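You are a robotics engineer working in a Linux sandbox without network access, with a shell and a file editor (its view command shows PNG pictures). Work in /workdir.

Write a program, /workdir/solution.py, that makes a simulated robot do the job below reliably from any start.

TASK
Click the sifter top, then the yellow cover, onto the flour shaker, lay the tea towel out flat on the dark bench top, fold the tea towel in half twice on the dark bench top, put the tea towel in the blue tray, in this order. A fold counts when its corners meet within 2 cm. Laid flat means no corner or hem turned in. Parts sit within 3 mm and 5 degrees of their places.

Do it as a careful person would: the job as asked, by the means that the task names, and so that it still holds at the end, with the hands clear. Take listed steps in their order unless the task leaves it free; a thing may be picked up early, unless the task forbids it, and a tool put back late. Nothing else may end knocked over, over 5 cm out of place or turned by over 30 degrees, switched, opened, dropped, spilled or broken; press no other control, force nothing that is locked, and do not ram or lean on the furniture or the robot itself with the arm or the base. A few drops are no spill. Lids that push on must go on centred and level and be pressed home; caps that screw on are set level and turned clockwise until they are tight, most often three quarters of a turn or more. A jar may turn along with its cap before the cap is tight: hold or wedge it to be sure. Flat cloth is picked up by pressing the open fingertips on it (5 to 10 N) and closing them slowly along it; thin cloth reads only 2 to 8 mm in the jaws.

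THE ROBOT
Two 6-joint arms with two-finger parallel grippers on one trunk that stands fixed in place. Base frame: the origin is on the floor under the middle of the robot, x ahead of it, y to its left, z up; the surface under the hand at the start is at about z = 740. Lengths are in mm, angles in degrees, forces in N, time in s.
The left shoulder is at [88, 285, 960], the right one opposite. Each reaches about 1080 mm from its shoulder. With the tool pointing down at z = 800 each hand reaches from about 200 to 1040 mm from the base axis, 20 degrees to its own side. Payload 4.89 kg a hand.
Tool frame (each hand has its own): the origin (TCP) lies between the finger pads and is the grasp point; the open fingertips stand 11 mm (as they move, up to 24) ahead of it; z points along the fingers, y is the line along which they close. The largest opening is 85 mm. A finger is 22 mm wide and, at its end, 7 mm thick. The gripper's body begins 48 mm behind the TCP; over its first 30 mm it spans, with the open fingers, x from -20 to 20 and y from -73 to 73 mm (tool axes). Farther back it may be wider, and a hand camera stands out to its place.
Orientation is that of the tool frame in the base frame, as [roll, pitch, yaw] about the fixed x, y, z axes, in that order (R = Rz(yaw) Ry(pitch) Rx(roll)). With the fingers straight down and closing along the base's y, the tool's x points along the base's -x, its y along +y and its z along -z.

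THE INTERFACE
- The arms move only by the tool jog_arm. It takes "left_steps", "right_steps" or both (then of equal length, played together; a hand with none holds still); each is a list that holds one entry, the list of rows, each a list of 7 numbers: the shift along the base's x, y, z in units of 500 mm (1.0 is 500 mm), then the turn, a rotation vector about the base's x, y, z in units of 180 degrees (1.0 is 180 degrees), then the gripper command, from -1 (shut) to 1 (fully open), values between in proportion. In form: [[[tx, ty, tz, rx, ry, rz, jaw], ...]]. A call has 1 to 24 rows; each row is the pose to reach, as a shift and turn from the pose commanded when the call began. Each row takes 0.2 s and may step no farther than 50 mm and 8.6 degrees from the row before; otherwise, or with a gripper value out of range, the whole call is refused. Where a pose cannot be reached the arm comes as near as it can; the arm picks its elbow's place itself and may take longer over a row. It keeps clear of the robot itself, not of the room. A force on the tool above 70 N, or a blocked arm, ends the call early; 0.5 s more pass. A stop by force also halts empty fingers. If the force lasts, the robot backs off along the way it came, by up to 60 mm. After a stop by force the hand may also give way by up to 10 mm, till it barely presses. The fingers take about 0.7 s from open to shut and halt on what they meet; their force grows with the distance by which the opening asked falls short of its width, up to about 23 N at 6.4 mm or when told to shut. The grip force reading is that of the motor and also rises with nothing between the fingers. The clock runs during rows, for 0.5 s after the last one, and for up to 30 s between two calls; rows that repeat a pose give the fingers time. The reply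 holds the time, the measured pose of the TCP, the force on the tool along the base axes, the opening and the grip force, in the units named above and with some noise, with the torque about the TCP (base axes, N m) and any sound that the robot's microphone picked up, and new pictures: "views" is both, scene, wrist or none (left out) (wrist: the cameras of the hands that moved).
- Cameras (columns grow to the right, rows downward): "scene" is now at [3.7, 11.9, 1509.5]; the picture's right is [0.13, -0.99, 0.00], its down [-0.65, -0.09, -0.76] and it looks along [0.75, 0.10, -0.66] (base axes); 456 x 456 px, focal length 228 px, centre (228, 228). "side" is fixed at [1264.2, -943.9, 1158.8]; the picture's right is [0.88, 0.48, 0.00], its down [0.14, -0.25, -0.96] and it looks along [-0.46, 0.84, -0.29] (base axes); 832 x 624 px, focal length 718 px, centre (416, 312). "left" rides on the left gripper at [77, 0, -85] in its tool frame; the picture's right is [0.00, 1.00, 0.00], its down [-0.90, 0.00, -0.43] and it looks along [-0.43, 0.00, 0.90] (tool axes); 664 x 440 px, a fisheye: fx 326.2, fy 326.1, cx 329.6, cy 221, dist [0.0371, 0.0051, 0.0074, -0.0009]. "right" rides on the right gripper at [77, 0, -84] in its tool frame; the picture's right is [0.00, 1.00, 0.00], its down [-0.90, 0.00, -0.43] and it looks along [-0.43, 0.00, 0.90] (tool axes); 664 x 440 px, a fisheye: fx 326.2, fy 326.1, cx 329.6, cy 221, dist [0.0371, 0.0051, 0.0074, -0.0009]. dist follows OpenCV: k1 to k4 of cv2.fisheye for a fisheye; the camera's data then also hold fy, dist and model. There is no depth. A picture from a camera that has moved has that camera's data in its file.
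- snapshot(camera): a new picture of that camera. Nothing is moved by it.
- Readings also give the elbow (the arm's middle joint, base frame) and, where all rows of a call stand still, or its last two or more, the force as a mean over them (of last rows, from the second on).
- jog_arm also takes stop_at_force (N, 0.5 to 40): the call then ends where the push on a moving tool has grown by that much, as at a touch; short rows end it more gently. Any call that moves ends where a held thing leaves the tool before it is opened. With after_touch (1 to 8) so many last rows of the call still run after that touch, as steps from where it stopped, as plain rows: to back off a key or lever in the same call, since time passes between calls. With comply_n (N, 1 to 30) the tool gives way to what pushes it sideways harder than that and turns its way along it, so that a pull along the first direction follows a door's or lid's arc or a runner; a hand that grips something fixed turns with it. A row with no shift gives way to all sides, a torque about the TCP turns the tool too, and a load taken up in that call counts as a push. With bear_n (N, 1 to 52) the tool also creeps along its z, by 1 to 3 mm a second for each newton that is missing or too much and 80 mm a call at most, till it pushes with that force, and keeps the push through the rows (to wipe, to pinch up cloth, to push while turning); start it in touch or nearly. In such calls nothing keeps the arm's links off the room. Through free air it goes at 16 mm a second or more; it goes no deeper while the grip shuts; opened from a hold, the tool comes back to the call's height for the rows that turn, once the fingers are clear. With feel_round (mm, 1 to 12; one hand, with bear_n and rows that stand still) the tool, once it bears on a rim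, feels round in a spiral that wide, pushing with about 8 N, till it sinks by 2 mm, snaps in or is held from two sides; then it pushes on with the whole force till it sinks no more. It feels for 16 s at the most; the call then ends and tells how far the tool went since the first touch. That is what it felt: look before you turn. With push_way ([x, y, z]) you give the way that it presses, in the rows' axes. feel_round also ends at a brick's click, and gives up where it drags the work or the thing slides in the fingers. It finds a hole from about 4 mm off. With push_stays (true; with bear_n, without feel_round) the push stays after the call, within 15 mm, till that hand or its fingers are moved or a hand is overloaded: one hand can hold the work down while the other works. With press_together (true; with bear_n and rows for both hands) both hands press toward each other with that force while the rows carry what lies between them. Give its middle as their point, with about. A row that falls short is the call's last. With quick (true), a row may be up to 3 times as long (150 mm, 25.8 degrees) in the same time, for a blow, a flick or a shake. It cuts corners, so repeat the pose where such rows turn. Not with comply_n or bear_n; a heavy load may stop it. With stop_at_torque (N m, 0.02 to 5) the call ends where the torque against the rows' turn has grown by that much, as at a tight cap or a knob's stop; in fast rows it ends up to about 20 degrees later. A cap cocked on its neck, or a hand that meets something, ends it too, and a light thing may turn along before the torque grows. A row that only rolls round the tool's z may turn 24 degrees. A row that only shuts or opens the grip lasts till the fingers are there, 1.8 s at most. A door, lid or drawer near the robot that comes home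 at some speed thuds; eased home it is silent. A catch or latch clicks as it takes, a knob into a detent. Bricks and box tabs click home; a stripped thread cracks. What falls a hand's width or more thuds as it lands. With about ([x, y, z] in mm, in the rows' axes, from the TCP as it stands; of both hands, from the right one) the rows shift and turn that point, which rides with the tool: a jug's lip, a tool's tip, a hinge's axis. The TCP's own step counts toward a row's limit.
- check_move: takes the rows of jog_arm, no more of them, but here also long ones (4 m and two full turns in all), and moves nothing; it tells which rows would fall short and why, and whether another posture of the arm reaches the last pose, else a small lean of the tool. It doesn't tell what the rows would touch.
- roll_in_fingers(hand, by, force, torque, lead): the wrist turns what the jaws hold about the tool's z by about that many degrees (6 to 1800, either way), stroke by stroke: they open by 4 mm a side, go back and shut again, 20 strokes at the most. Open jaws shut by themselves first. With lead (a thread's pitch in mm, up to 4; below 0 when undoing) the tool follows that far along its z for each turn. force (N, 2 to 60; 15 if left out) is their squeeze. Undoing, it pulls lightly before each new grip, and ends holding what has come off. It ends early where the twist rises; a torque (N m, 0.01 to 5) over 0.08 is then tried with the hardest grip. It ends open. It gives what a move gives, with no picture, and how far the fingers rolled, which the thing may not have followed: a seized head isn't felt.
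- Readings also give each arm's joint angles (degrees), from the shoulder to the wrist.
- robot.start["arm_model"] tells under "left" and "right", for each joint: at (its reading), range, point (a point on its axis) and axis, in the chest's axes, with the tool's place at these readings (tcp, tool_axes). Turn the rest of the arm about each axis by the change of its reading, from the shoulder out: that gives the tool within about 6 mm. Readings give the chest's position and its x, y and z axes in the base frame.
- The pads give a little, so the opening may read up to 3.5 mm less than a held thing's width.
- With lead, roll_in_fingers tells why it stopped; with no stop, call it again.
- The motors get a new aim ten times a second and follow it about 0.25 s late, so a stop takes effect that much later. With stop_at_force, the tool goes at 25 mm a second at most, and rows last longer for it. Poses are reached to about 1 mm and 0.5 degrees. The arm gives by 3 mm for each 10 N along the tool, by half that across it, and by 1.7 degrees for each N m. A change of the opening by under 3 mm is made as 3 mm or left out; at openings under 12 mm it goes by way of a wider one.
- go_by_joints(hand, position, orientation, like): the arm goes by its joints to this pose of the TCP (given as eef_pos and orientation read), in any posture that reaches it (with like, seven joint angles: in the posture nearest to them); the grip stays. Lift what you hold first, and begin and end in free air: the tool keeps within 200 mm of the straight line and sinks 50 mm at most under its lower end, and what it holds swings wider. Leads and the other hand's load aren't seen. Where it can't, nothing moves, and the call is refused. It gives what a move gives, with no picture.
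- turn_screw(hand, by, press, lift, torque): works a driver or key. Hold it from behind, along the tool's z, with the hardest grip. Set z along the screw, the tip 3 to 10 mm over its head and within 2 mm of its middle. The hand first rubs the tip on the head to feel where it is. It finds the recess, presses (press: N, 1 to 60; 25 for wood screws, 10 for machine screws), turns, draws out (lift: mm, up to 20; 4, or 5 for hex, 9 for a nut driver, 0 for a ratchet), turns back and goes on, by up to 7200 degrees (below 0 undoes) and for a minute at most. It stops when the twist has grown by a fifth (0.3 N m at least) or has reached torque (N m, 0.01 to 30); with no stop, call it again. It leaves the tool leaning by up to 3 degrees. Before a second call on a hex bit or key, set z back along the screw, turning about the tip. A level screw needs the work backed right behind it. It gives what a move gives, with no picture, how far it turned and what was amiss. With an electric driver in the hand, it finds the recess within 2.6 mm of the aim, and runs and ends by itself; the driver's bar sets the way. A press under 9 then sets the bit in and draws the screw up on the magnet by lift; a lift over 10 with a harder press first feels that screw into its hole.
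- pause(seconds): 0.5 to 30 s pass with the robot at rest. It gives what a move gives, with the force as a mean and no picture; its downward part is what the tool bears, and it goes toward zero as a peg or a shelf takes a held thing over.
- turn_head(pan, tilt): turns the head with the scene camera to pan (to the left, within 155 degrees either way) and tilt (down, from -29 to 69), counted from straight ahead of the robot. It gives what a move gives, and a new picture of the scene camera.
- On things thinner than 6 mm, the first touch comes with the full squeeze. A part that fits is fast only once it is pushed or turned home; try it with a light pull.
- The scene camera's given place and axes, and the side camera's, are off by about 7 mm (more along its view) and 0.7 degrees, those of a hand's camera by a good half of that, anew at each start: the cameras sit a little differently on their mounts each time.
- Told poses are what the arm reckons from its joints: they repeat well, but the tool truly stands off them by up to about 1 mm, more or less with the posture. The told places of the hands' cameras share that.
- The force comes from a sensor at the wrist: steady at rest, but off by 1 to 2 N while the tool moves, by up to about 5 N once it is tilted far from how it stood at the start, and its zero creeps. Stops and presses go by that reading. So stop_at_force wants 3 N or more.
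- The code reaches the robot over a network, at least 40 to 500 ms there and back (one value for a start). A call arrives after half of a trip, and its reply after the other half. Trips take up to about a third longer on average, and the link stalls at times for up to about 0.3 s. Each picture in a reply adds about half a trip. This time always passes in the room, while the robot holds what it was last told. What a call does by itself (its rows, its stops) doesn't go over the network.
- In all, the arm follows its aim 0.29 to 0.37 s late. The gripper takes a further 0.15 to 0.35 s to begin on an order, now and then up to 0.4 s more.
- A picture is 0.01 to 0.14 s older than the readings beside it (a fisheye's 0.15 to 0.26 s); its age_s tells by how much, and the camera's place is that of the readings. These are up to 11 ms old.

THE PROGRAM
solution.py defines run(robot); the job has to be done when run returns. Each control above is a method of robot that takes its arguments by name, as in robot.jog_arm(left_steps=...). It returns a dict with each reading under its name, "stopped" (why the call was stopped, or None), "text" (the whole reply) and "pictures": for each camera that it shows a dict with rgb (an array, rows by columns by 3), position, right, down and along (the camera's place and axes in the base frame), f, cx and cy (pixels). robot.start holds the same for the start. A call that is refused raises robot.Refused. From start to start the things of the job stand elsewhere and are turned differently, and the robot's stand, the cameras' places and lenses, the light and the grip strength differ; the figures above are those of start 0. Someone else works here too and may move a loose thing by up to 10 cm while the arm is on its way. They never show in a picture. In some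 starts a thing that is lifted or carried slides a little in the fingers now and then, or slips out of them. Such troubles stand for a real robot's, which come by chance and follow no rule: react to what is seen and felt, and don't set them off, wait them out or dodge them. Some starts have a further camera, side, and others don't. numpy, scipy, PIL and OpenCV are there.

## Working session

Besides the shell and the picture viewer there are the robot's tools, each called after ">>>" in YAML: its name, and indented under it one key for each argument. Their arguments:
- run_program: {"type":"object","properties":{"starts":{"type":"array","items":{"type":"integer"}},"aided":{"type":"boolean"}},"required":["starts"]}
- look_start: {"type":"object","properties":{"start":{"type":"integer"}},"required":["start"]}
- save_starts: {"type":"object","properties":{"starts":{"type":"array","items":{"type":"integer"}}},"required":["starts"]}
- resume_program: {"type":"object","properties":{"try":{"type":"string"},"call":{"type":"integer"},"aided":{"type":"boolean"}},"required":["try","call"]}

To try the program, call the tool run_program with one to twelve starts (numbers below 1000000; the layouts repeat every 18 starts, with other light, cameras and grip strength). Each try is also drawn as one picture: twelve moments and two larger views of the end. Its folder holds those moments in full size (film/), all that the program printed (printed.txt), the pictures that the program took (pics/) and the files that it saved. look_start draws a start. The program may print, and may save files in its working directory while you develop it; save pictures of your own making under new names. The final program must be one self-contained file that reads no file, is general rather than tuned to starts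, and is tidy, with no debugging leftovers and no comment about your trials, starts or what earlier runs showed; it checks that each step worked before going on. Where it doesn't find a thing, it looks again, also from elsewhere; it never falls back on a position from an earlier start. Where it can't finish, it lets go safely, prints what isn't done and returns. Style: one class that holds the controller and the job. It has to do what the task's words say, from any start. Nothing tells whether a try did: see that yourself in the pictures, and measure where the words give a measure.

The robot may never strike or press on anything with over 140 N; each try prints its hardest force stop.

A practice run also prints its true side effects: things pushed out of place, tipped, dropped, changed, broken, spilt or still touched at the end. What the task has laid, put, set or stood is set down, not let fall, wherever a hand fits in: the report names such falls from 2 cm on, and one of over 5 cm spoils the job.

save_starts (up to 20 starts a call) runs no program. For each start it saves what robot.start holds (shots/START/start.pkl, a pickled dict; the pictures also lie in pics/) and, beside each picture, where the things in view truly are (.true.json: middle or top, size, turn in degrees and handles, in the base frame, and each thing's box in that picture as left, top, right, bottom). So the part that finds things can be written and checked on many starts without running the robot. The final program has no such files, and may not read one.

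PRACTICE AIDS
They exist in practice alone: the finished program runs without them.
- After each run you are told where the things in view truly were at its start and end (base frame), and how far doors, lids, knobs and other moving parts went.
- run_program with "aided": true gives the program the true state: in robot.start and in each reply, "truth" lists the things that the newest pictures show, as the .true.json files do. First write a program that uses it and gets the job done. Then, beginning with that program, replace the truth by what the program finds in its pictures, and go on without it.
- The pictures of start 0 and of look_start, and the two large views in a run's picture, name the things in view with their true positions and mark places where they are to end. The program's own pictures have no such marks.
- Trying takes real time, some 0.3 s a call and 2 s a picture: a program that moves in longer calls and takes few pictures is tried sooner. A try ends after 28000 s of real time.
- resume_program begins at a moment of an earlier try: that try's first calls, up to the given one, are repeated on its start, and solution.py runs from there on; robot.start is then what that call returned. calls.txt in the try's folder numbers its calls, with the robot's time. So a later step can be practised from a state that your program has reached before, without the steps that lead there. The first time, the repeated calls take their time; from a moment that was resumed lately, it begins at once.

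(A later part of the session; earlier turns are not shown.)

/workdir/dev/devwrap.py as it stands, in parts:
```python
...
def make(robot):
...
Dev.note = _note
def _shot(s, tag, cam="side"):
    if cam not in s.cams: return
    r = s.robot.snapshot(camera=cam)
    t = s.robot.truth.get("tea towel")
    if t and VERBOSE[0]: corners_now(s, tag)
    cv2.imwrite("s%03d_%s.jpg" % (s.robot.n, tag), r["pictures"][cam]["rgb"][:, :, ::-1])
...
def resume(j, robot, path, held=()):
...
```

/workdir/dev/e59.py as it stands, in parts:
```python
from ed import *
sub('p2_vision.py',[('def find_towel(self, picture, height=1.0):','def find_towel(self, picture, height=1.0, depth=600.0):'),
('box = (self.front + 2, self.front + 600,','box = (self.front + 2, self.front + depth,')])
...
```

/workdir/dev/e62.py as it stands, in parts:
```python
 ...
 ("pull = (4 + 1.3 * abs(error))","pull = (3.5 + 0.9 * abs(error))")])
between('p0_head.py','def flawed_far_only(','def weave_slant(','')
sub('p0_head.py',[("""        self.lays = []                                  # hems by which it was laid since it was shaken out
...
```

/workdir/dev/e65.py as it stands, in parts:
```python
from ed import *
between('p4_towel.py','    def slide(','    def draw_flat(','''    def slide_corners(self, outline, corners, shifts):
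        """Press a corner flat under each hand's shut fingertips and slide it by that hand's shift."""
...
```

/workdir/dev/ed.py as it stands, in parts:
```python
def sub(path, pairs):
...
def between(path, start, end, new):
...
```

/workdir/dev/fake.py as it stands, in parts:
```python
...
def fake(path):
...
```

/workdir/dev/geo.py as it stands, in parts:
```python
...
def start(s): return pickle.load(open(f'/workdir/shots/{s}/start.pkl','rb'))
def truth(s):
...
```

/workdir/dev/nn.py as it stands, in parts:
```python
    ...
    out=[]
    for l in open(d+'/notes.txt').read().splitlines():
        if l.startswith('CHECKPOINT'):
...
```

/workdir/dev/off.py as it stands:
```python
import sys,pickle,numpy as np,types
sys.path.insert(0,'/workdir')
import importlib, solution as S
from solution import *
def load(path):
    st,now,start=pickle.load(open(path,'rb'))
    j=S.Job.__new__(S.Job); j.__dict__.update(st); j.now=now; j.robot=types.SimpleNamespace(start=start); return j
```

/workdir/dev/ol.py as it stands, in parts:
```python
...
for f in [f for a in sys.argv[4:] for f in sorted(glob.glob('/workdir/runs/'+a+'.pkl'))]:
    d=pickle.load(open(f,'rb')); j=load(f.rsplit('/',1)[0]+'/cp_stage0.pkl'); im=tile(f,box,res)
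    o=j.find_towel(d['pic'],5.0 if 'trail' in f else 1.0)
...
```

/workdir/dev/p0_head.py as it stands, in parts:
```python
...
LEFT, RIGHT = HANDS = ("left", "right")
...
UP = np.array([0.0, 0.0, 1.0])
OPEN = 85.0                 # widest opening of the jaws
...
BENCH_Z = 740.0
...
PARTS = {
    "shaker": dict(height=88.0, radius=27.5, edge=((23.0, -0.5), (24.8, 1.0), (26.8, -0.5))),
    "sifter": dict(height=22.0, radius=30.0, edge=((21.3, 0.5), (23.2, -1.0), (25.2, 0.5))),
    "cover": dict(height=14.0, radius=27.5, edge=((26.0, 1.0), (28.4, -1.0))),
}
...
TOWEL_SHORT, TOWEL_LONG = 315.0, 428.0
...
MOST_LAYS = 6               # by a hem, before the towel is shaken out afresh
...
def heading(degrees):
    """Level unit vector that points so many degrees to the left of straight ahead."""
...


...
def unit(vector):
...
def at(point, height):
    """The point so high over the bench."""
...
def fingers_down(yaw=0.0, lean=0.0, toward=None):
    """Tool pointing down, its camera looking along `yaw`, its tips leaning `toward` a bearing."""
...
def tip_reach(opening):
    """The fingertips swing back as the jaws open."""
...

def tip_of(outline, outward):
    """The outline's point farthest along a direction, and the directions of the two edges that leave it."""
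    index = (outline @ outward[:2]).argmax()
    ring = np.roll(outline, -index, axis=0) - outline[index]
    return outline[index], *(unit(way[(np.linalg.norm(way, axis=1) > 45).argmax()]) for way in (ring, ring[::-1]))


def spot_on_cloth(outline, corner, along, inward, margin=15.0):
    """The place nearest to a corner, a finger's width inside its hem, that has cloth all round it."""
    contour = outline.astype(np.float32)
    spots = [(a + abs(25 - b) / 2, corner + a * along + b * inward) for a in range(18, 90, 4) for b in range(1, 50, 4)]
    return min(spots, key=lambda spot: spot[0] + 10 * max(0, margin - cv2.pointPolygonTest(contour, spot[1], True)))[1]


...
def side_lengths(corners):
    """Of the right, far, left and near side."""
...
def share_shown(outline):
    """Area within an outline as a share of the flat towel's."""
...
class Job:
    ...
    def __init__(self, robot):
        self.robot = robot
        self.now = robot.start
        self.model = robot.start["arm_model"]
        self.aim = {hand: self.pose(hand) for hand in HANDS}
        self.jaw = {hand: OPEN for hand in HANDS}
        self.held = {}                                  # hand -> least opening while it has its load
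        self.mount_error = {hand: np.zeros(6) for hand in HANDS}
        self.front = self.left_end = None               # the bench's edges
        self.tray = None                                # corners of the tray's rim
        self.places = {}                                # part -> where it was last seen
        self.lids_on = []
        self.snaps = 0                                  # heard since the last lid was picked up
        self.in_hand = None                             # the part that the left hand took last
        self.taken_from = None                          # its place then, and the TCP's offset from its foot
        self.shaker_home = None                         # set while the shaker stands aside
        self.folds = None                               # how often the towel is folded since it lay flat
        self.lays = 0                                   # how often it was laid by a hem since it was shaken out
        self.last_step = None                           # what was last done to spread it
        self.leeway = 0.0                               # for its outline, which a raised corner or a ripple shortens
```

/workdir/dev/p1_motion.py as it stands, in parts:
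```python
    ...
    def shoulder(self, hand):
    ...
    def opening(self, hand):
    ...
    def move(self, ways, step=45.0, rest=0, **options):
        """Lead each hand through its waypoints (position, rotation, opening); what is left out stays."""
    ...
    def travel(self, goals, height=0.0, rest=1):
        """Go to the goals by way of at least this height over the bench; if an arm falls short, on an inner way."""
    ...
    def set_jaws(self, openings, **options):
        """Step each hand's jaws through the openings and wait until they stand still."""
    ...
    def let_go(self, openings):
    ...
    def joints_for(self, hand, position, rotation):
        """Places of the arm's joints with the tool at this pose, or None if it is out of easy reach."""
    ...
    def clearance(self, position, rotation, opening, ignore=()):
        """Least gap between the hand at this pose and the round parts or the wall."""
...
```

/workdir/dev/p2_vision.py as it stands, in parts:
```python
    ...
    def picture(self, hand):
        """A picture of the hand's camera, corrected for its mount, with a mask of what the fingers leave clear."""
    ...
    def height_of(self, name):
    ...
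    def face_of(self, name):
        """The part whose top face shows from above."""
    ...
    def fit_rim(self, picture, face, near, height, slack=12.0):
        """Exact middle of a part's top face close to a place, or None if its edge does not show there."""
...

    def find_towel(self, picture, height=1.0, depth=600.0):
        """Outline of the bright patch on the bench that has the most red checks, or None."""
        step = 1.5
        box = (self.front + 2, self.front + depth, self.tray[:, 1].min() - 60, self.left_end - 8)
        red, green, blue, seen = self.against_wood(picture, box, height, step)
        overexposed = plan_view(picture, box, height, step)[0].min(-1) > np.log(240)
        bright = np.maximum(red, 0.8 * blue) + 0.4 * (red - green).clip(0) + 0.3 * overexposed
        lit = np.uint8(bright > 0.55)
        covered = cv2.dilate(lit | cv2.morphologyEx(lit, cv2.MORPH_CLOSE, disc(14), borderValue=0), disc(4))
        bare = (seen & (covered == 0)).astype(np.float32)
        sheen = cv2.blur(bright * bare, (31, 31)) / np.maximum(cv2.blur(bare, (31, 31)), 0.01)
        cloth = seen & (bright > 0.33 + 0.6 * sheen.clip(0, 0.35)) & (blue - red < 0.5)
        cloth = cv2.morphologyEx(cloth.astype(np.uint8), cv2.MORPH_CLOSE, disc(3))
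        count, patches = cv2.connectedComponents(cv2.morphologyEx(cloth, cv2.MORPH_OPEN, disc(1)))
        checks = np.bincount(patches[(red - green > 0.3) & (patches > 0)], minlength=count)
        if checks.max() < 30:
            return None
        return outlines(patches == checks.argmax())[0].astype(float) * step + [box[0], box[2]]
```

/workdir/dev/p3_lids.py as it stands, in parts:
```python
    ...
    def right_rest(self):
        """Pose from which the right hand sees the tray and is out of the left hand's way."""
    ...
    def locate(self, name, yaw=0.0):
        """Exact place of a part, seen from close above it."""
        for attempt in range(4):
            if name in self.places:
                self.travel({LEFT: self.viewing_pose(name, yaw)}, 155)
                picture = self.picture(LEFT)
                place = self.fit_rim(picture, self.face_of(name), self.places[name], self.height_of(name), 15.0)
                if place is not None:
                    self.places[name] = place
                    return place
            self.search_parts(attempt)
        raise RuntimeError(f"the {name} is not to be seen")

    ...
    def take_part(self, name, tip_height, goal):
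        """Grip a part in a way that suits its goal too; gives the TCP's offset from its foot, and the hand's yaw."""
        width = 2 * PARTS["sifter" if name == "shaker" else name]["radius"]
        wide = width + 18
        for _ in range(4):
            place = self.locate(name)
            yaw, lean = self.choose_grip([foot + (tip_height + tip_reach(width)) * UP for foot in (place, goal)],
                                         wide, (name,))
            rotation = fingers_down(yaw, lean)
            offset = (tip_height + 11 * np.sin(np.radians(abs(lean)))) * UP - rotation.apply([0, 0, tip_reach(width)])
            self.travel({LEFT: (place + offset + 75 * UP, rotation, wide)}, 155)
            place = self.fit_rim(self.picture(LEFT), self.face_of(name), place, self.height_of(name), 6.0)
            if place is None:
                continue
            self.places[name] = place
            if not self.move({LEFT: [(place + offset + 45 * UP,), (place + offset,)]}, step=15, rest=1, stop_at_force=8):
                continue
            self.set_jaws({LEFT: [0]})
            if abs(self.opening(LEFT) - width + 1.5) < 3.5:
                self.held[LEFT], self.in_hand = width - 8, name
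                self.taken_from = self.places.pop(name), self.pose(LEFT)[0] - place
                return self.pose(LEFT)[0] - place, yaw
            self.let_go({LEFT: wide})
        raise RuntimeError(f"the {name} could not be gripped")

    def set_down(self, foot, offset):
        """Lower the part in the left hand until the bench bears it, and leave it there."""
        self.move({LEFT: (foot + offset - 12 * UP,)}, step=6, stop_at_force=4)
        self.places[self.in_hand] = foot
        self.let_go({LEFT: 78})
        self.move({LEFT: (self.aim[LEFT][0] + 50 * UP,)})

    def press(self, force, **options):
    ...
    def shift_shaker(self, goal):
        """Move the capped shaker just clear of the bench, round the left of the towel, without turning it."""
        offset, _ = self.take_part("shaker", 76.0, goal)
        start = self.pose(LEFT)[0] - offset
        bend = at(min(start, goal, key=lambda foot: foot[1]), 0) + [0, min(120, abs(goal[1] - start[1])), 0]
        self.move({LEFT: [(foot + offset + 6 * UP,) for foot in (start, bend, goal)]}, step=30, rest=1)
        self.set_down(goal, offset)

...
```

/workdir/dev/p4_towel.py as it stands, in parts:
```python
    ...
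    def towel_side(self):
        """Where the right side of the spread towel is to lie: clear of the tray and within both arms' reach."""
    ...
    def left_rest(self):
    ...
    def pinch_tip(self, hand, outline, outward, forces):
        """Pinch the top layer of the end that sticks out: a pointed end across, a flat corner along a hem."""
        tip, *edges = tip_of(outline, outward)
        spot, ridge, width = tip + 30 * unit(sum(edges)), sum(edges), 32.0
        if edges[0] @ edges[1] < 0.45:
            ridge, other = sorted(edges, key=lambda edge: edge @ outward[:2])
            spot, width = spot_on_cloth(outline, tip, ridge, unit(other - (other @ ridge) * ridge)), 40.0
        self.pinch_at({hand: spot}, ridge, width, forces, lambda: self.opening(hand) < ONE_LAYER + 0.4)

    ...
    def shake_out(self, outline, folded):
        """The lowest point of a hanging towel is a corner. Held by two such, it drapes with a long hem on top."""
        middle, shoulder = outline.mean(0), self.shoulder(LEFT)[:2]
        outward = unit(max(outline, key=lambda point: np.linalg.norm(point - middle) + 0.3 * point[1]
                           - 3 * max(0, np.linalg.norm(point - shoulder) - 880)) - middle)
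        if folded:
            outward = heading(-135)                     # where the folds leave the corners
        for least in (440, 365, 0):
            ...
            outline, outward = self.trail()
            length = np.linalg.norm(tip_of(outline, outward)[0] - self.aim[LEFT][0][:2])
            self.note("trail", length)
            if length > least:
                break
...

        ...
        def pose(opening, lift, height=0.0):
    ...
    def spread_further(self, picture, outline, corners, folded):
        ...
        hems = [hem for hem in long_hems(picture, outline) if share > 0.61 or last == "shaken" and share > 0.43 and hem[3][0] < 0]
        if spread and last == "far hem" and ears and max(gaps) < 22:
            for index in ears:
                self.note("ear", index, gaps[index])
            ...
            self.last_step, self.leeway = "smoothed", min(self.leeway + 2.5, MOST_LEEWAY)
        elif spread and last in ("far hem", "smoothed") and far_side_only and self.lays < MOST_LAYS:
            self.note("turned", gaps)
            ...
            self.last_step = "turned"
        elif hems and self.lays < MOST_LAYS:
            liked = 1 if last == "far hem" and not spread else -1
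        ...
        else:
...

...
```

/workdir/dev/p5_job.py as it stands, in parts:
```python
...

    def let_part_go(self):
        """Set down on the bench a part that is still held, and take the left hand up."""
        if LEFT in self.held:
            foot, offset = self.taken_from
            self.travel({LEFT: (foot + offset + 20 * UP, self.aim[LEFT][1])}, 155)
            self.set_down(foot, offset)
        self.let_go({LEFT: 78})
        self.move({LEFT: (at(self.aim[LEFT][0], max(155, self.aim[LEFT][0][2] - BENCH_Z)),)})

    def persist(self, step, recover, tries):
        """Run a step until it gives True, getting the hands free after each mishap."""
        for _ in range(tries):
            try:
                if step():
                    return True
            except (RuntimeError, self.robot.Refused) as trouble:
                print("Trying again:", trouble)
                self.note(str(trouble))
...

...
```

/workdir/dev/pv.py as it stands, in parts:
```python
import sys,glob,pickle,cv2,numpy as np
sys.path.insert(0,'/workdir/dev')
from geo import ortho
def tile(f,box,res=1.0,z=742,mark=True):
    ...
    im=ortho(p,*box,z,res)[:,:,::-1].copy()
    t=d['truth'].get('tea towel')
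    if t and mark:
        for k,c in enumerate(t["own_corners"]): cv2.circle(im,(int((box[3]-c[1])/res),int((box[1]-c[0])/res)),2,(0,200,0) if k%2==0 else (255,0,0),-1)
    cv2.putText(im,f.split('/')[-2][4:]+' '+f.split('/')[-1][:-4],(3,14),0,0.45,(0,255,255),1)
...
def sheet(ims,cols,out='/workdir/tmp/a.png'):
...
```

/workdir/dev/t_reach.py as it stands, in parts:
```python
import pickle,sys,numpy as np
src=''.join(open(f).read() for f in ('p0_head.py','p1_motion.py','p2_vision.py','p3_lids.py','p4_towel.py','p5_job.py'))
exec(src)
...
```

View /workdir/tmp/a.png

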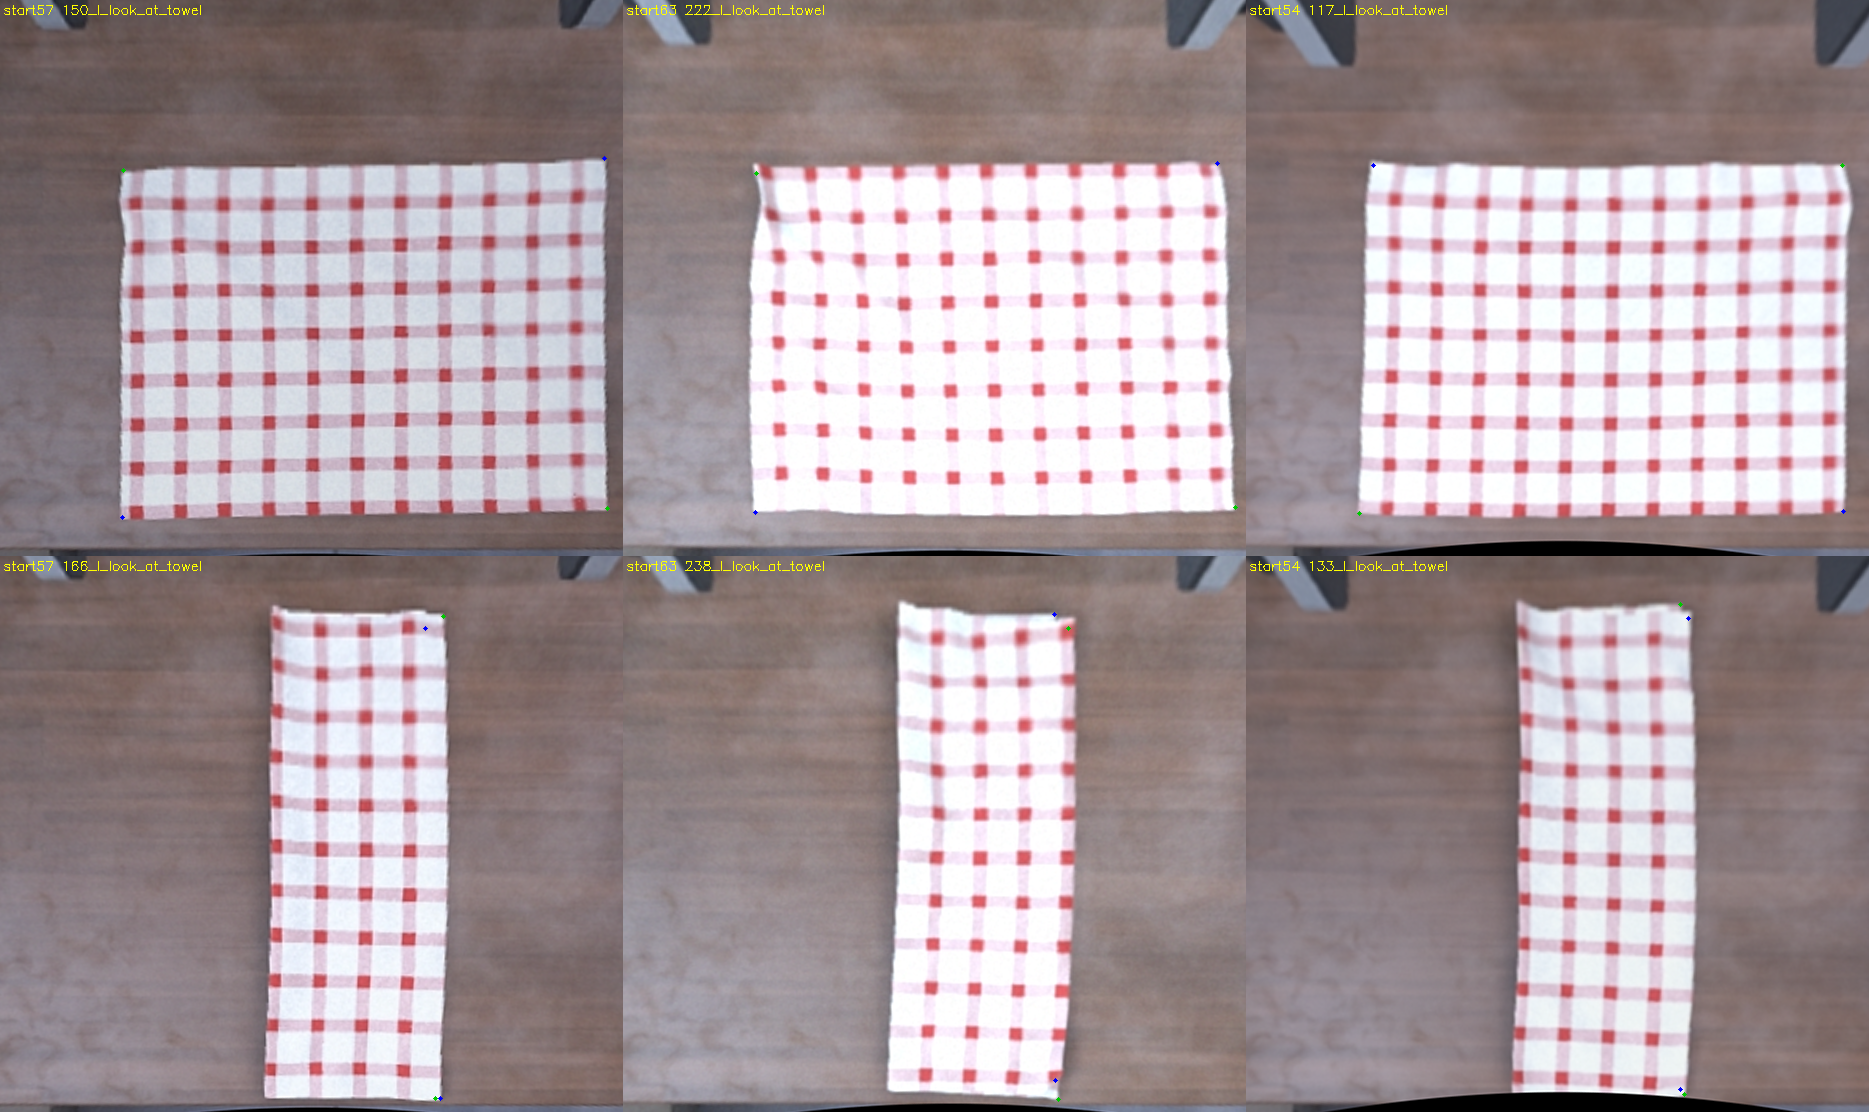

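```bash
cd /workdir/dev; cat > /tmp/t9.py <<'EOF'
import sys; sys.path.insert(0,'/workdir/dev')
from off import *
import glob,re
from pv import tile,sheet
def is_square(outline, point):
    tip,*edges=tip_of(outline,unit(point-outline.mean(0)))
    return tip,edges
def edges_at(outline,index):
    ring = np.roll(outline, -index, axis=0) - outline[index]
    return [unit(way[(np.linalg.norm(way, axis=1) > 45).argmax()]) for way in (ring, ring[::-1])]
def squareness(outline,index):
    a,b=edges_at(outline,index)
    near=outline[np.linalg.norm(outline-outline[index],axis=1)<75]-outline[index]
    return abs(a@b), np.abs(near@np.array([[-a[1],-b[1]],[a[0],b[0]]])).min(1).max()
ims=[];st=[]
for d in sorted(glob.glob('/workdir/runs/06[07]_*')+glob.glob('/workdir/runs/038_*')):
    L=[l for l in open(d+'/notes.txt') if l.startswith(('look','trail','hem','turned'))]
    for a,b in zip(L,L[1:]):
        if a.startswith('look') and b.startswith('trail'):
            n=int(re.search(r'#(\d+)',a).group(1)); f=d+'/%03d_l_look_at_towel.pkl'%n
            D=pickle.load(open(f,'rb')); j=load(d+'/cp_stage0.pkl'); o=j.find_towel(D['pic']); T=np.array(D['truth']['tea towel']['own_corners'])[:,:2]
            if share_shown(o)<0.22: continue
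            hull=cv2.convexHull(o.astype(np.float32),returnPoints=False)[:,0]
            mid=o.mean(0); sh=j.shoulder(LEFT)[:2]
            base=lambda p: np.linalg.norm(p-mid)+0.3*p[1]-3*max(0,np.linalg.norm(p-sh)-880)
            old=tip_of(o,unit(max(o,key=base)-mid))[0]
            cl=[o[i] for i in hull if squareness(o,i)[0]<0.3 and squareness(o,i)[1]<6 and np.linalg.norm(o[i]-sh)<960]
            new=max(cl,key=base) if cl else None
            e=lambda p: -1 if p is None else int(np.linalg.norm(T-p,axis=1).min())
            st.append((e(old),e(new),int(b.split()[3])))
            box=[560,1040,-130,680]; im=tile(f,box,3.0)
            for p,c in ((old,(0,0,255)),(new,(0,255,255))):
                if p is not None: cv2.circle(im,(int((box[3]-p[1])/3),int((box[1]-p[0])/3)),7,c,2)
            ims.append(im)
print(st); sheet(ims[:56],7)
EOF
python3 /tmp/t9.py
```

```text
[(38, -1, 479), (199, 194, 340), (3, 3, 478), (21, 25, 441), (201, 199, 414), (17, -1, 484), (202, 200, 320), (64, -1, 446), (140, 140, 420), (109, 98, 412), (26, 0, 338), (34, 1, 429), (77, -1, 433), (78, 3, 390), (3, -1, 445), (19, -1, 488), (4, -1, 445), (26, -1, 462), (4, 2, 469), (2, 0, 457), (50, 3, 430), (17, 3, 391), (144, 144, 452), (44, 2, 440), (1, 7, 452), (25, 3, 473), (28, 3, 451), (27, 2, 461), (34, 2, 430), (27, -1, 453), (2, 2, 484), (146, 146, 428), (2, 2, 414), (42, -1, 407), (42, 1, 421), (55, 1, 418), (44, 1, 414), (108, 108, 408), (5, 5, 373), (57, 2, 429), (66, 6, 391), (56, 1, 452), (47, 1, 434), (43, -1, 365), (22, 1, 469), (30, 2, 410), (99, -1, 369), (39, 0, 456), (49, 2, 367), (17, 1, 433)]
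```

View /workdir/tmp/a.png

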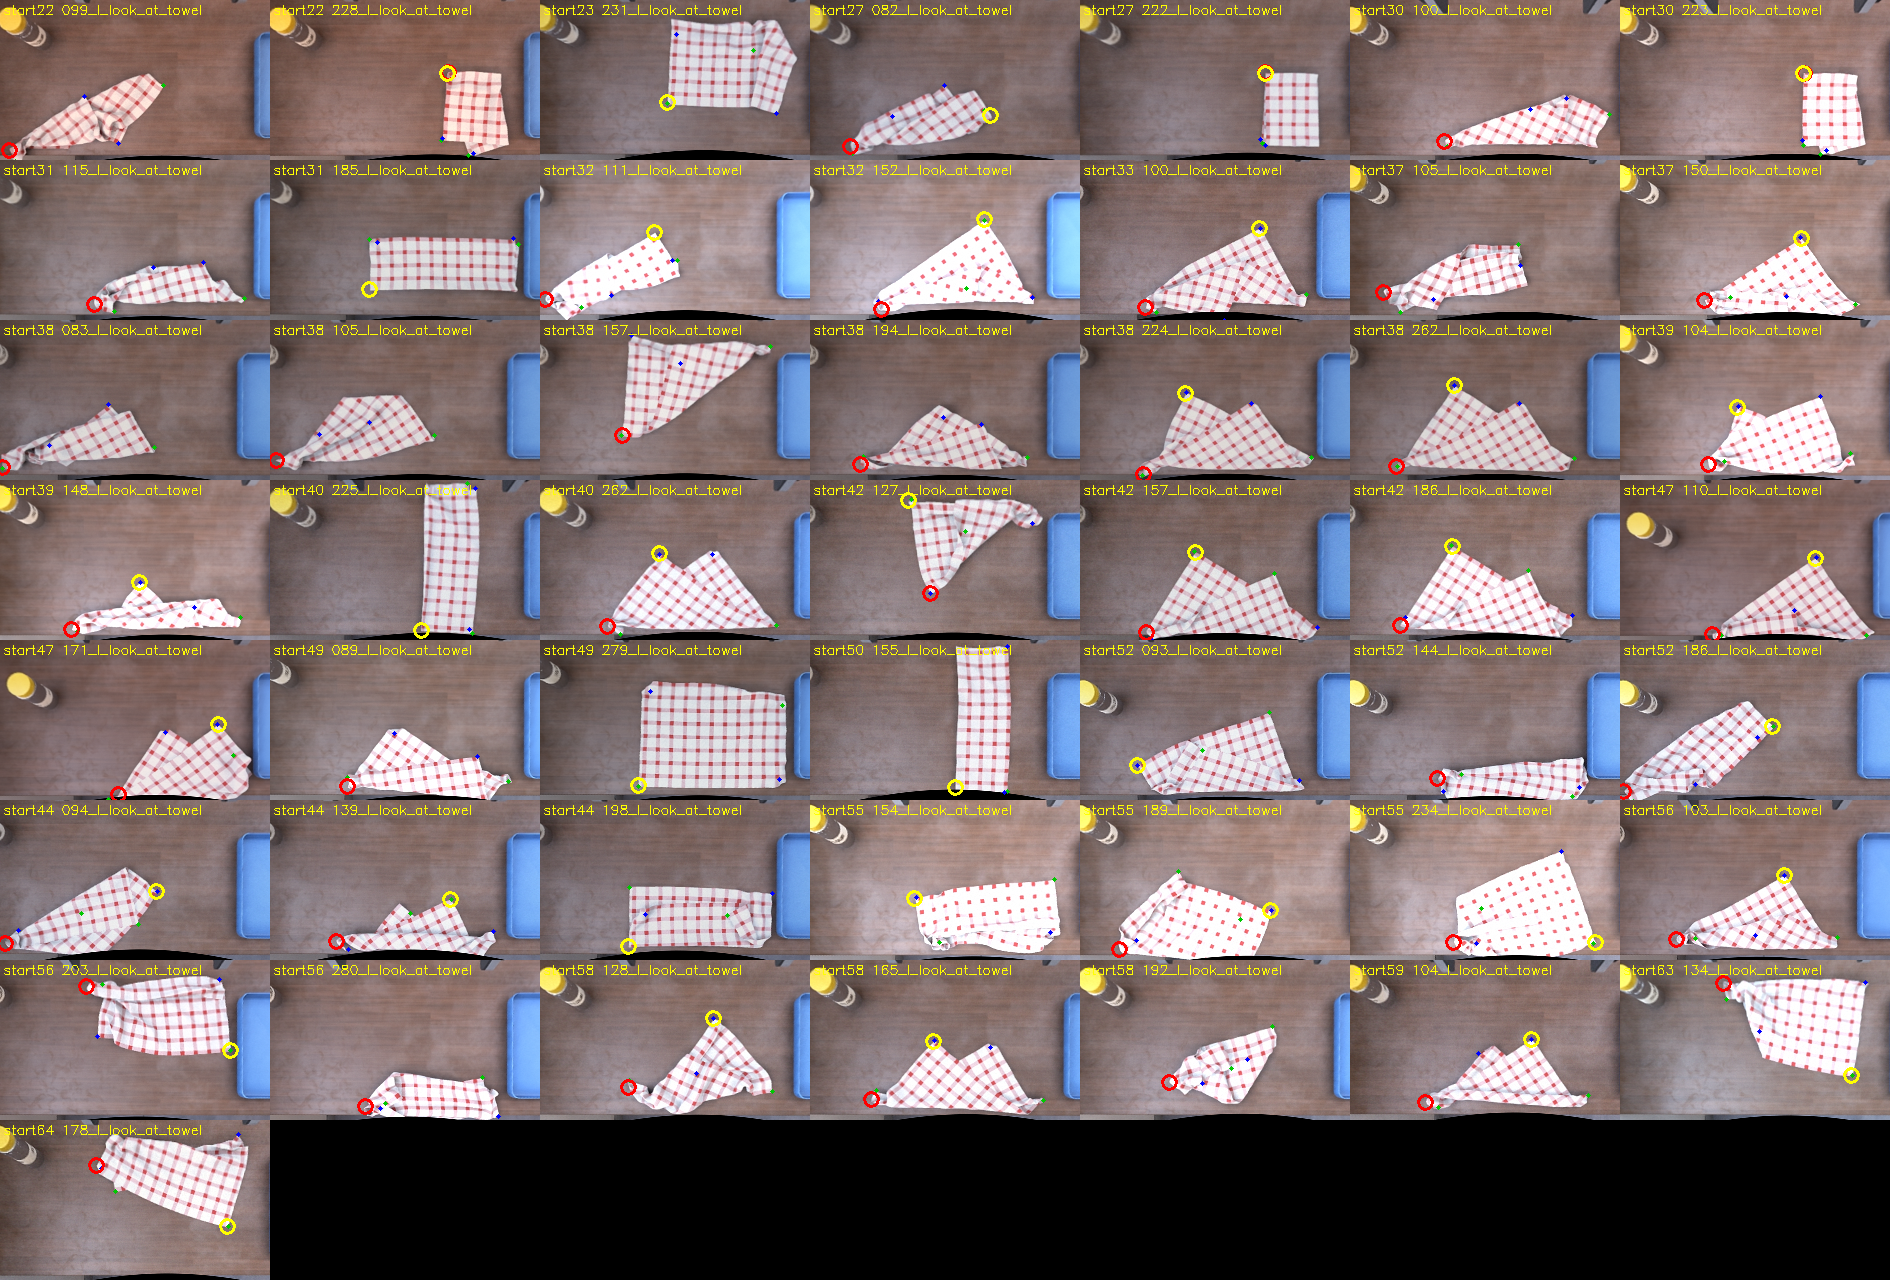

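```bash
cd /workdir/dev; cat > /tmp/e7.py <<'EOF'
from ed import *
between('p0_head.py','def tip_of(outline, outward):','def spot_on_cloth','''def edges_at(outline, index):
    """Directions of the two edges that leave a point of an outline."""
    ring = np.roll(outline, -index, axis=0) - outline[index]
    return [unit(way[(np.linalg.norm(way, axis=1) > 45).argmax()]) for way in (ring, ring[::-1])]


def square_corners(outline):
    """Points of an outline at which two straight edges meet at a right angle."""
    corners = []
    for index in cv2.convexHull(outline.astype(np.float32), returnPoints=False)[:, 0]:
        edges, offsets = edges_at(outline, index), outline - outline[index]
        across = offsets[np.linalg.norm(offsets, axis=1) < 75] @ np.transpose([[-y, x] for x, y in edges])
        if abs(edges[0] @ edges[1]) < 0.3 and np.abs(across).min(1).max() < 6:
            corners.append(outline[index])
    return corners


''')
sub('p4_towel.py', [('''        tip, *edges = tip_of(outline, outward)
''','''        index = (outline @ outward[:2]).argmax()
        tip, edges = outline[index], edges_at(outline, index)
'''),
('''        outward = unit(max(outline, key=lambda point: np.linalg.norm(point - middle) + 0.3 * point[1]
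''','''        corners = [point for point in square_corners(outline) if np.linalg.norm(point - shoulder) < 960]
        outward = unit(max(corners or outline, key=lambda point: np.linalg.norm(point - middle) + 0.3 * point[1]
'''),
('length = np.linalg.norm(tip_of(outline, outward)[0] - self.aim[LEFT][0][:2])','length = np.linalg.norm(outline[(outline @ outward).argmax()] - self.aim[LEFT][0][:2])'),
('''        if spread and last == "far hem" and ears and max(gaps) < 22:
''','''        side_turned_in = spread and max(side_lengths(corners)) < TOWEL_LONG - 16
        curable = self.lays < MOST_LAYS and not side_turned_in
        if curable and spread and last == "far hem" and ears and max(gaps) < 22:
'''),
('elif spread and last in ("far hem", "smoothed") and far_side_only and self.lays < MOST_LAYS:','elif curable and spread and last in ("far hem", "smoothed") and far_side_only:'),
('elif hems and self.lays < MOST_LAYS:','elif curable and hems:'),
])
sub('p3_lids.py', [('self.taken_from = self.places.pop(name), self.pose(LEFT)[0] - place','self.put_back = self.places.pop(name), self.pose(LEFT)[0] - place, rotation'),
('''    def set_down(self, foot, offset):
        """Lower the part in the left hand until the bench bears it, and leave it there."""
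        self.move({LEFT: (foot + offset - 12 * UP,)}, step=6, stop_at_force=4)
        self.places[self.in_hand] = foot
        self.let_go({LEFT: 78})
        self.move({LEFT: (self.aim[LEFT][0] + 50 * UP,)})
''','''    def set_down(self, hand, foot, offset):
        """Lower the part in a hand until the bench bears it, and leave it there."""
        self.move({hand: (foot + offset - 12 * UP,)}, step=6, stop_at_force=4)
        self.places[self.in_hand] = foot
        self.let_go({hand: 78})
        self.move({hand: (self.aim[hand][0] + 50 * UP,)})

    def turn_over(self, name):
        """Hold a lid out on edge, take it from its other face with the right hand and set it down that way up."""
        width, middle = 2 * PARTS[name]["radius"], at((self.front + 130, self.towel_side() + 200), 220)
        offset, yaw = self.take_part(name, 3.0, self.places[name])
        turn = Rotation.from_euler("zx", [-yaw, -90], degrees=True)
        self.travel({LEFT: (middle + offset, self.aim[LEFT][1])}, 155, rest=0)
        depth = PARTS[name]["height"] - 3 - tip_reach(width)
        self.move({LEFT: (middle + turn.apply(offset), turn * self.aim[LEFT][1]),
                   RIGHT: (middle + [0, depth - 130, 0], fingers_down(-90, 90, 90), OPEN)}, step=30, rest=1)
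        self.move({RIGHT: (middle + [0, depth - 45, 0],)}, step=25)
        self.move({RIGHT: (middle + [0, depth, 0],)}, step=10, rest=1, stop_at_force=8)
        self.shot("met")
        self.set_jaws({RIGHT: [0]})
        if abs(self.opening(RIGHT) - width + 1.5) > 3.5:
            raise RuntimeError(f"the {name} could not be handed over")
        offset, rotation = (PARTS[name]["height"] - depth) * UP, fingers_down(-90)
        foot = max((at((self.front + 70, self.towel_side() + y), 0) for y in (170, 110, 230, 50)),
                   key=lambda foot: min(30, self.clearance(foot + offset, rotation, 78)))
        self.let_go({LEFT: OPEN})
        self.held[RIGHT], self.put_back = width - 8, (foot, offset, rotation)
        self.move({LEFT: [(self.aim[LEFT][0] + [0, 70, 0],), self.left_rest()]}, step=30)
        self.shot("over")
        self.let_part_go()
'''),
('self.set_down(goal, offset)','self.set_down(LEFT, goal, offset)'),
('''                place = self.fit_rim(picture, self.face_of(name), self.places[name], self.height_of(name), 15.0)
''','''                place = self.fit_part(picture, name, 15.0)
'''),
('''            place = self.fit_rim(self.picture(LEFT), self.face_of(name), place, self.height_of(name), 6.0)
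''','''            place = self.fit_part(self.picture(LEFT), name, 6.0)
'''),
])
sub('p0_head.py',[('''        self.taken_from = None                          # its place then, and the TCP's offset from its foot
''','''        self.put_back = None                            # where to set it down: its foot, the TCP's offset, the tool
        self.upturned = False                           # whether the part last seen lies on its top
'''),
('''    "cover": dict''','''    "upturned sifter": dict(edge=((28.6, 1.0), (31.4, -1.0))),
    "cover": dict''')])
sub('p2_vision.py',[('''    def find_towel(self''','''    def fit_part(self, picture, name, slack):
        """Exact place of a part close to where it was last seen, or None. Notes if it lies on its top."""
        place = self.fit_rim(picture, self.face_of(name), self.places[name], self.height_of(name), slack)
        self.upturned = place is None and name == "sifter"
        if self.upturned:
            place = self.fit_rim(picture, "upturned sifter", self.places[name], self.height_of(name), slack)
        return place

    def find_towel(self''')])
between('p5_job.py','    def let_part_go(self):','    def persist','''    def let_part_go(self):
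        """Set down on the bench a part that is still held, and take the hands away."""
        if RIGHT in self.held:
            self.put_part_back(RIGHT)
        self.let_go({RIGHT: OPEN})
        self.travel({RIGHT: self.right_rest()}, 155, rest=0)
        if LEFT in self.held:
            self.put_part_back(LEFT)
        self.let_go({LEFT: 78})
        self.move({LEFT: (at(self.aim[LEFT][0], max(155, self.aim[LEFT][0][2] - BENCH_Z)),)})

    def put_part_back(self, hand):
        foot, offset, rotation = self.put_back
        self.travel({hand: (foot + offset + 20 * UP, rotation)}, 155)
        self.set_down(hand, foot, offset)

''')
EOF
PYTHONPATH=. python3 /tmp/e7.py
cat > r14.py <<'EOF'
def run(robot):
    j = make(robot); j.cams = ("side",) if "side" in pickle.load(open("/workdir/runs/067_start61/cp_stage0.pkl","rb"))[0]["cams"] else ("scene",)
    def tell(tag): print(tag, {k: (v["centre"], v["tilt"]) for k, v in j.robot.truth.items() if k in ("sifter top", "shaker cover")}, j.upturned, file=j.robot.notes, flush=True)
    try:
        resume(j, robot, "/workdir/runs/067_start61/cp_stage0.pkl"); j.places.pop("sifter")
        j.locate("sifter"); tell("found")
        j.turn_over("sifter"); j.locate("sifter"); tell("turned")
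        j.locate("cover"); j.turn_over("cover"); j.locate("cover"); tell("cover turned")
        j.turn_over("cover"); j.locate("cover"); tell("cover turned")
    except Exception:
        print(traceback.format_exc()[-400:], file=j.robot.notes, flush=True)
EOF
sed -i 's/def _shot(s, tag, cam="side"):/def _shot(s, tag):\n    cam = (s.cams or ("",))[0]/' devwrap.py
./mk.sh p0_head.py p1_motion.py p2_vision.py p3_lids.py p4_towel.py p5_job.py devwrap.py r14.py
cat > /tmp/t10.py <<'EOF'
import sys; sys.path.insert(0,'/workdir/dev')
from fake import *
d=pickle.load(open('/workdir/runs/067_start61/023_l_locate.pkl','rb'))
j=fake('/workdir/runs/067_start61/cp_stage0.pkl'); j.places['sifter']=at((783,505),0)
print(j.fit_part(d['pic'],'sifter',15.),j.upturned)
for run in ('067_start61','067_start44'):
  j=fake(f'/workdir/runs/{run}/cp_stage0.pkl')
  middle=at((j.front + 130, j.towel_side() + 200), 220)
  for lean in (0,28,-28):
    R=Rotation.from_euler("zx", [0, -90], degrees=True)*fingers_down(0,lean); print(R.apply([0,0,1]).round(1), j.joints_for(LEFT,middle,R)[3:].round().tolist())
  print(j.joints_for(RIGHT,middle,fingers_down(-90,90,90))[3:].round().tolist())
  for yaw in (0,90,-105):
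    def take(n,t,g):
        j.move({LEFT:(at((780,500),20),fingers_down(yaw),0)}); j.in_hand=n; return 20*UP,yaw
    j.take_part=take; j.opening=lambda h:59; j.set_jaws=lambda *a,**k:None
    j.places['sifter']=at((783,505),0); j.turn_over('sifter'); print(j.places['sifter'])
EOF
python3 /tmp/t10.py
```

```text
ok
[779.6 506.6 740. ] True
[ 0. -1. -0.] [[356.0, 453.0, 1263.0], [689.0, 498.0, 1060.0], [706.0, 372.0, 1060.0], [705.0, 272.0, 960.0]]
[ 0.5 -0.9 -0. ] [[402.0, 451.0, 1210.0], [578.0, 470.0, 860.0], [592.0, 344.0, 860.0], [639.0, 255.0, 960.0]]
[-0.5 -0.9 -0. ] [[432.0, 441.0, 1164.0], [809.0, 470.0, 1060.0], [819.0, 344.0, 1060.0], [772.0, 255.0, 960.0]]Traceback (most recent call last):
  File "/tmp/t10.py", line 11, in <module>
    print(j.joints_for(RIGHT,middle,fingers_down(-90,90,90))[3:].round().tolist())
          ~~~~~~~~~~~~~~~~~~~~~~~~~~~~~~~~~~~~~~~~~~~~~~~~~~^^^^
TypeError: 'NoneType' object is not subscriptable
```

```bash
cd /workdir/dev; cat > /tmp/t11.py <<'EOF'
import sys; sys.path.insert(0,'/workdir/dev')
from fake import *
def track(j,hand,poses):
    model=j.model[hand]; chest=np.array(j.robot.start['chest position']); angles=np.array(model['at'],float); out=[]; low=1e9
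    for position,rotation in poses:
        for it in range(60):
            turn, shift, points, axes = np.eye(3), np.zeros(3), [], []
            for point, axis, change in zip(model["point"], model["axis"], np.radians(angles - model["at"])):
                points.append(turn @ point + shift); axes.append(turn @ axis)
                swing = cv2.Rodrigues(axes[-1] * change)[0]
                turn, shift = swing @ turn, swing @ (shift - points[-1]) + points[-1]
            tcp, tool = turn @ model["tcp"] + shift, turn @ np.transpose(model["tool_axes"])
            miss = np.r_[position - chest - tcp, 300 * Rotation.from_matrix(rotation.as_matrix() @ tool.T).as_rotvec()]
            if np.linalg.norm(miss)<1: break
            J = np.vstack([np.cross(axes, tcp - np.array(points)).T, 300 * np.transpose(axes)]); J[:,2]=0
            ch = np.degrees(J.T @ np.linalg.solve(J @ J.T + 25 * np.eye(6), miss)); angles=angles+ch*min(1,15/np.abs(ch).max())
        else: return 'FAIL'
        out.append(angles.copy()); low=min(low,(np.array(points)[3:,2]+chest[2]).min())
    o=np.array(out); return ' '.join('%d..%d'%(a,b) for a,b in zip(o.min(0)[3:],o.max(0)[3:]))+' low %d'%low+str((np.array(points)[4:]+chest).round().astype(int).tolist())
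def sl(r0,r1,p,n=15): return [(p,Rotation.from_rotvec((r1*r0.inv()).as_rotvec()*k/n)*r0) for k in range(n+1)]
for run in ('067_start61','067_start44'):
  j=fake(f'/workdir/runs/{run}/cp_stage0.pkl'); middle=at((j.front + 130, j.towel_side() + 200), 220)
  for b in (-50,-130):
    for ly in (b,b+180,b+90,b-90):
        ly=(ly+180)%360-180
        print(run,'b',b,'L yaw',ly,track(j,LEFT,sl(fingers_down(),fingers_down(ly),middle)+sl(fingers_down(ly),fingers_down(ly,90,b),middle)))
        print('          ','R yaw',ly,track(j,RIGHT,sl(fingers_down(),fingers_down(ly),middle)+sl(fingers_down(ly),fingers_down(ly,90,b+180),middle)))
  break
EOF
python3 /tmp/t11.py
```

```text
067_start61 b -50 L yaw -50 76..114 107..247 36..89 -39..13 low 859[[542, 442, 860], [550, 315, 860], [614, 239, 960]]
           R yaw -50 FAIL
067_start61 b -50 L yaw 130 76..114 107..247 36..89 13..180 low 860[[542, 442, 860], [550, 315, 860], [614, 239, 960]]
           R yaw 130 FAIL
067_start61 b -50 L yaw 40 76..114 107..247 36..89 13..90 low 860[[542, 442, 860], [550, 315, 860], [614, 239, 960]]
           R yaw 40 FAIL
067_start61 b -50 L yaw -140 76..114 107..247 36..89 -129..13 low 860[[542, 442, 860], [550, 315, 860], [614, 239, 960]]
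           R yaw -140 FAIL
067_start61 b -130 L yaw -130 21..76 3..107 42..89 -179..13 low 959[[856, 442, 1060], [861, 315, 1060], [797, 239, 960]]
           R yaw -130 36..91 90..233 63..89 31..179 low 860[[602, -172, 860], [550, -56, 860], [614, 21, 960]]
067_start61 b -130 L yaw 50 21..76 3..107 42..89 0..63 low 960[[856, 442, 1060], [861, 315, 1060], [797, 239, 960]]
           R yaw 50 36..91 90..234 63..89 -19..31 low 859[[601, -171, 860], [550, -55, 860], [614, 21, 960]]
067_start61 b -130 L yaw -40 21..76 3..107 42..89 -89..13 low 960[[856, 442, 1060], [861, 315, 1060], [797, 239, 960]]
           R yaw -40 36..91 90..234 63..89 31..89 low 860[[601, -171, 860], [550, -55, 860], [614, 21, 960]]
067_start61 b -130 L yaw 140 21..76 3..107 42..89 13..153 low 959[[856, 442, 1060], [861, 315, 1060], [797, 239, 960]]
           R yaw 140 36..91 90..234 63..89 -109..31 low 859[[602, -172, 860], [550, -56, 860], [614, 21, 960]]
```

```bash
cd /workdir/dev; cat > /tmp/e8.py <<'EOF'
from ed import *
between('p3_lids.py','    def turn_over(self, name):','    def press(self','''    def turn_over(self, name):
        """Hold a lid out on edge, take it from its other face with the right hand and set it down that way up."""
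        width, height = 2 * PARTS[name]["radius"], PARTS[name]["height"]
        middle, axis, depth = at((self.front + 70, 170), 220), heading(50), height - 3 - tip_reach(width)
        offset, yaw = self.take_part(name, 3.0, self.places[name])
        grip, turn = self.aim[LEFT][1], fingers_down(50, -90) * fingers_down(yaw).inv()
        self.travel({LEFT: (middle + offset, fingers_down(50) * fingers_down(yaw).inv() * grip)}, 155, rest=0)
        self.move({LEFT: (middle + turn.apply(offset), turn * grip),
                   RIGHT: (middle + (depth - 130) * axis, fingers_down(-40, 90, 50), OPEN)}, step=30, rest=1)
        self.move({RIGHT: (middle + (depth - 45) * axis,)}, step=25)
        self.move({RIGHT: (middle + depth * axis,)}, step=10, rest=1, stop_at_force=8)
        self.shot("met")
        self.set_jaws({RIGHT: [0]})
        if abs(self.opening(RIGHT) - width + 1.5) > 3.5:
            raise RuntimeError(f"the {name} could not be handed over")
        offset, rotation = (height - depth) * UP, fingers_down(-40)
        foot = max((at((self.front + 70, self.towel_side() + y), 0) for y in (170, 110, 230, 50)),
                   key=lambda foot: min(30, self.clearance(foot + offset, rotation, 78)))
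        self.let_go({LEFT: OPEN})
        self.held[RIGHT], self.put_back = width - 8, (foot, offset, rotation)
        self.move({LEFT: [(self.aim[LEFT][0] - (turn * grip).apply([0, 0, 60]),), self.left_rest()]}, step=30)
        self.shot("over")
        self.let_part_go()

''')
EOF
PYTHONPATH=. python3 /tmp/e8.py; ./mk.sh p0_head.py p1_motion.py p2_vision.py p3_lids.py p4_towel.py p5_job.py devwrap.py r14.py
cat > /tmp/t10.py <<'EOF'
import sys; sys.path.insert(0,'/workdir/dev')
from fake import *
exec(open('/tmp/t11.py').read().split('for run in')[0])
for run in ('067_start61','067_start44'):
  j=fake(f'/workdir/runs/{run}/cp_stage0.pkl'); middle=at((j.front + 70, 170), 220)
  for lean in (0,34,-34): print(track(j,LEFT,sl(fingers_down(),fingers_down(50,lean),middle)+sl(fingers_down(50,lean),fingers_down(50,lean-90),middle+20*heading(50))))
  print(track(j,RIGHT,sl(fingers_down(15),fingers_down(-40,90,50),middle-130*heading(50))+sl(fingers_down(-40,90,50),fingers_down(-40),middle)))
  for yaw in (0,90,-105):
    def take(n,t,g):
        j.move({LEFT:(at((780,500),20),fingers_down(yaw),0)}); j.in_hand=n; return 20*UP,yaw
    j.take_part=take; j.opening=lambda h:59; j.set_jaws=lambda *a,**k:None
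    j.places['sifter']=at((783,505),0); j.turn_over('sifter'); print(j.places['sifter'])
print((fingers_down(50,-90)*fingers_down(20).inv()).apply(UP), heading(50))
EOF
python3 /tmp/t10.py 2>&1 | uniq -c | cut -c1-150 | head -40
```

```text
ok
      1 /workdir/solution.py:340: UserWarning: Gimbal lock detected. Setting third angle to zero since it is not possible to uniquely determine all an
      1   finished = self.play({hand: way + way[-1:] * rest for hand, way in rows.items()}, **options)
      1 46..90 16..112 46..89 0..60 low 960[[800, 497, 1060], [814, 371, 1060], [750, 294, 960]]
      1 66..99 61..134 53..122 10..69 low 1039[[709, 461, 1167], [718, 334, 1167], [734, 276, 1040]]
      1 28..90 -24..112 46..89 -29..45 low 880[[847, 471, 896], [857, 344, 896], [734, 276, 881]]
      1 43..117 93..252 55..89 18..89 low 860[[639, 9, 1202], [565, 111, 1202], [645, 170, 1102]]
      3 [645.5 100.  740. ]
      1 45..89 16..112 46..89 0..60 low 960[[803, 497, 1060], [817, 371, 1060], [753, 294, 960]]
      1 66..99 61..134 53..122 10..69 low 1039[[712, 461, 1167], [721, 334, 1167], [737, 276, 1039]]
      1 27..89 -25..112 46..89 -29..45 low 880[[850, 471, 897], [860, 344, 897], [737, 276, 881]]
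      1 42..117 93..252 55..90 18..89 low 859[[642, 8, 1202], [567, 111, 1202], [649, 170, 1102]]
      3 [648.5 171.6 740. ]
      1 [0.6 0.8 0. ] [0.6 0.8 0. ]
```

>>> resume_program:
  try: "067_start61"
  call: 17
  aided: true

```text
start 61: the program ran to its end; ended at 195 s after 83 calls; force stops 0; side effects: none; picture: runs/068_start61/film.png
truly, at the start (base frame, mm): flour shaker middle [921.0, 410.0, 784.0], turned 164.0 degrees; sifter top middle [775.0, 505.0, 751.0], turned 6.0 degrees; shaker cover middle [672.0, 404.0, 747.0], turned -39.0 degrees; tea towel middle [890.0, 153.0, 762.0], its own corners [[881.0, 279.0, 743.0], [835.0, 191.0, 741.0], [973.0, 38.0, 759.0], [909.0, 105.0, 749.0]], 20% lying open; dark bench top top [885.0, 100.0, 740.0], turned -90.0 degrees; linen tray top [780.0, -245.0, 744.0], turned -90.0 degrees; blue tray middle [780.0, -245.0, 755.0], turned -90.0 degrees
truly, at the end (base frame, mm): flour shaker middle [921.0, 410.0, 784.0], turned 164.0 degrees; sifter top middle [646.0, 100.0, 751.0], turned -139.0 degrees; shaker cover middle [646.0, -19.0, 747.0], turned -38.0 degrees; tea towel middle [890.0, 153.0, 762.0], its own corners [[881.0, 279.0, 743.0], [835.0, 191.0, 741.0], [973.0, 38.0, 759.0], [909.0, 105.0, 749.0]], 20% lying open; dark bench top top [885.0, 100.0, 740.0], turned -90.0 degrees; linen tray top [780.0, -245.0, 744.0], turned -90.0 degrees; blue tray middle [780.0, -245.0, 755.0], turned -90.0 degrees
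```

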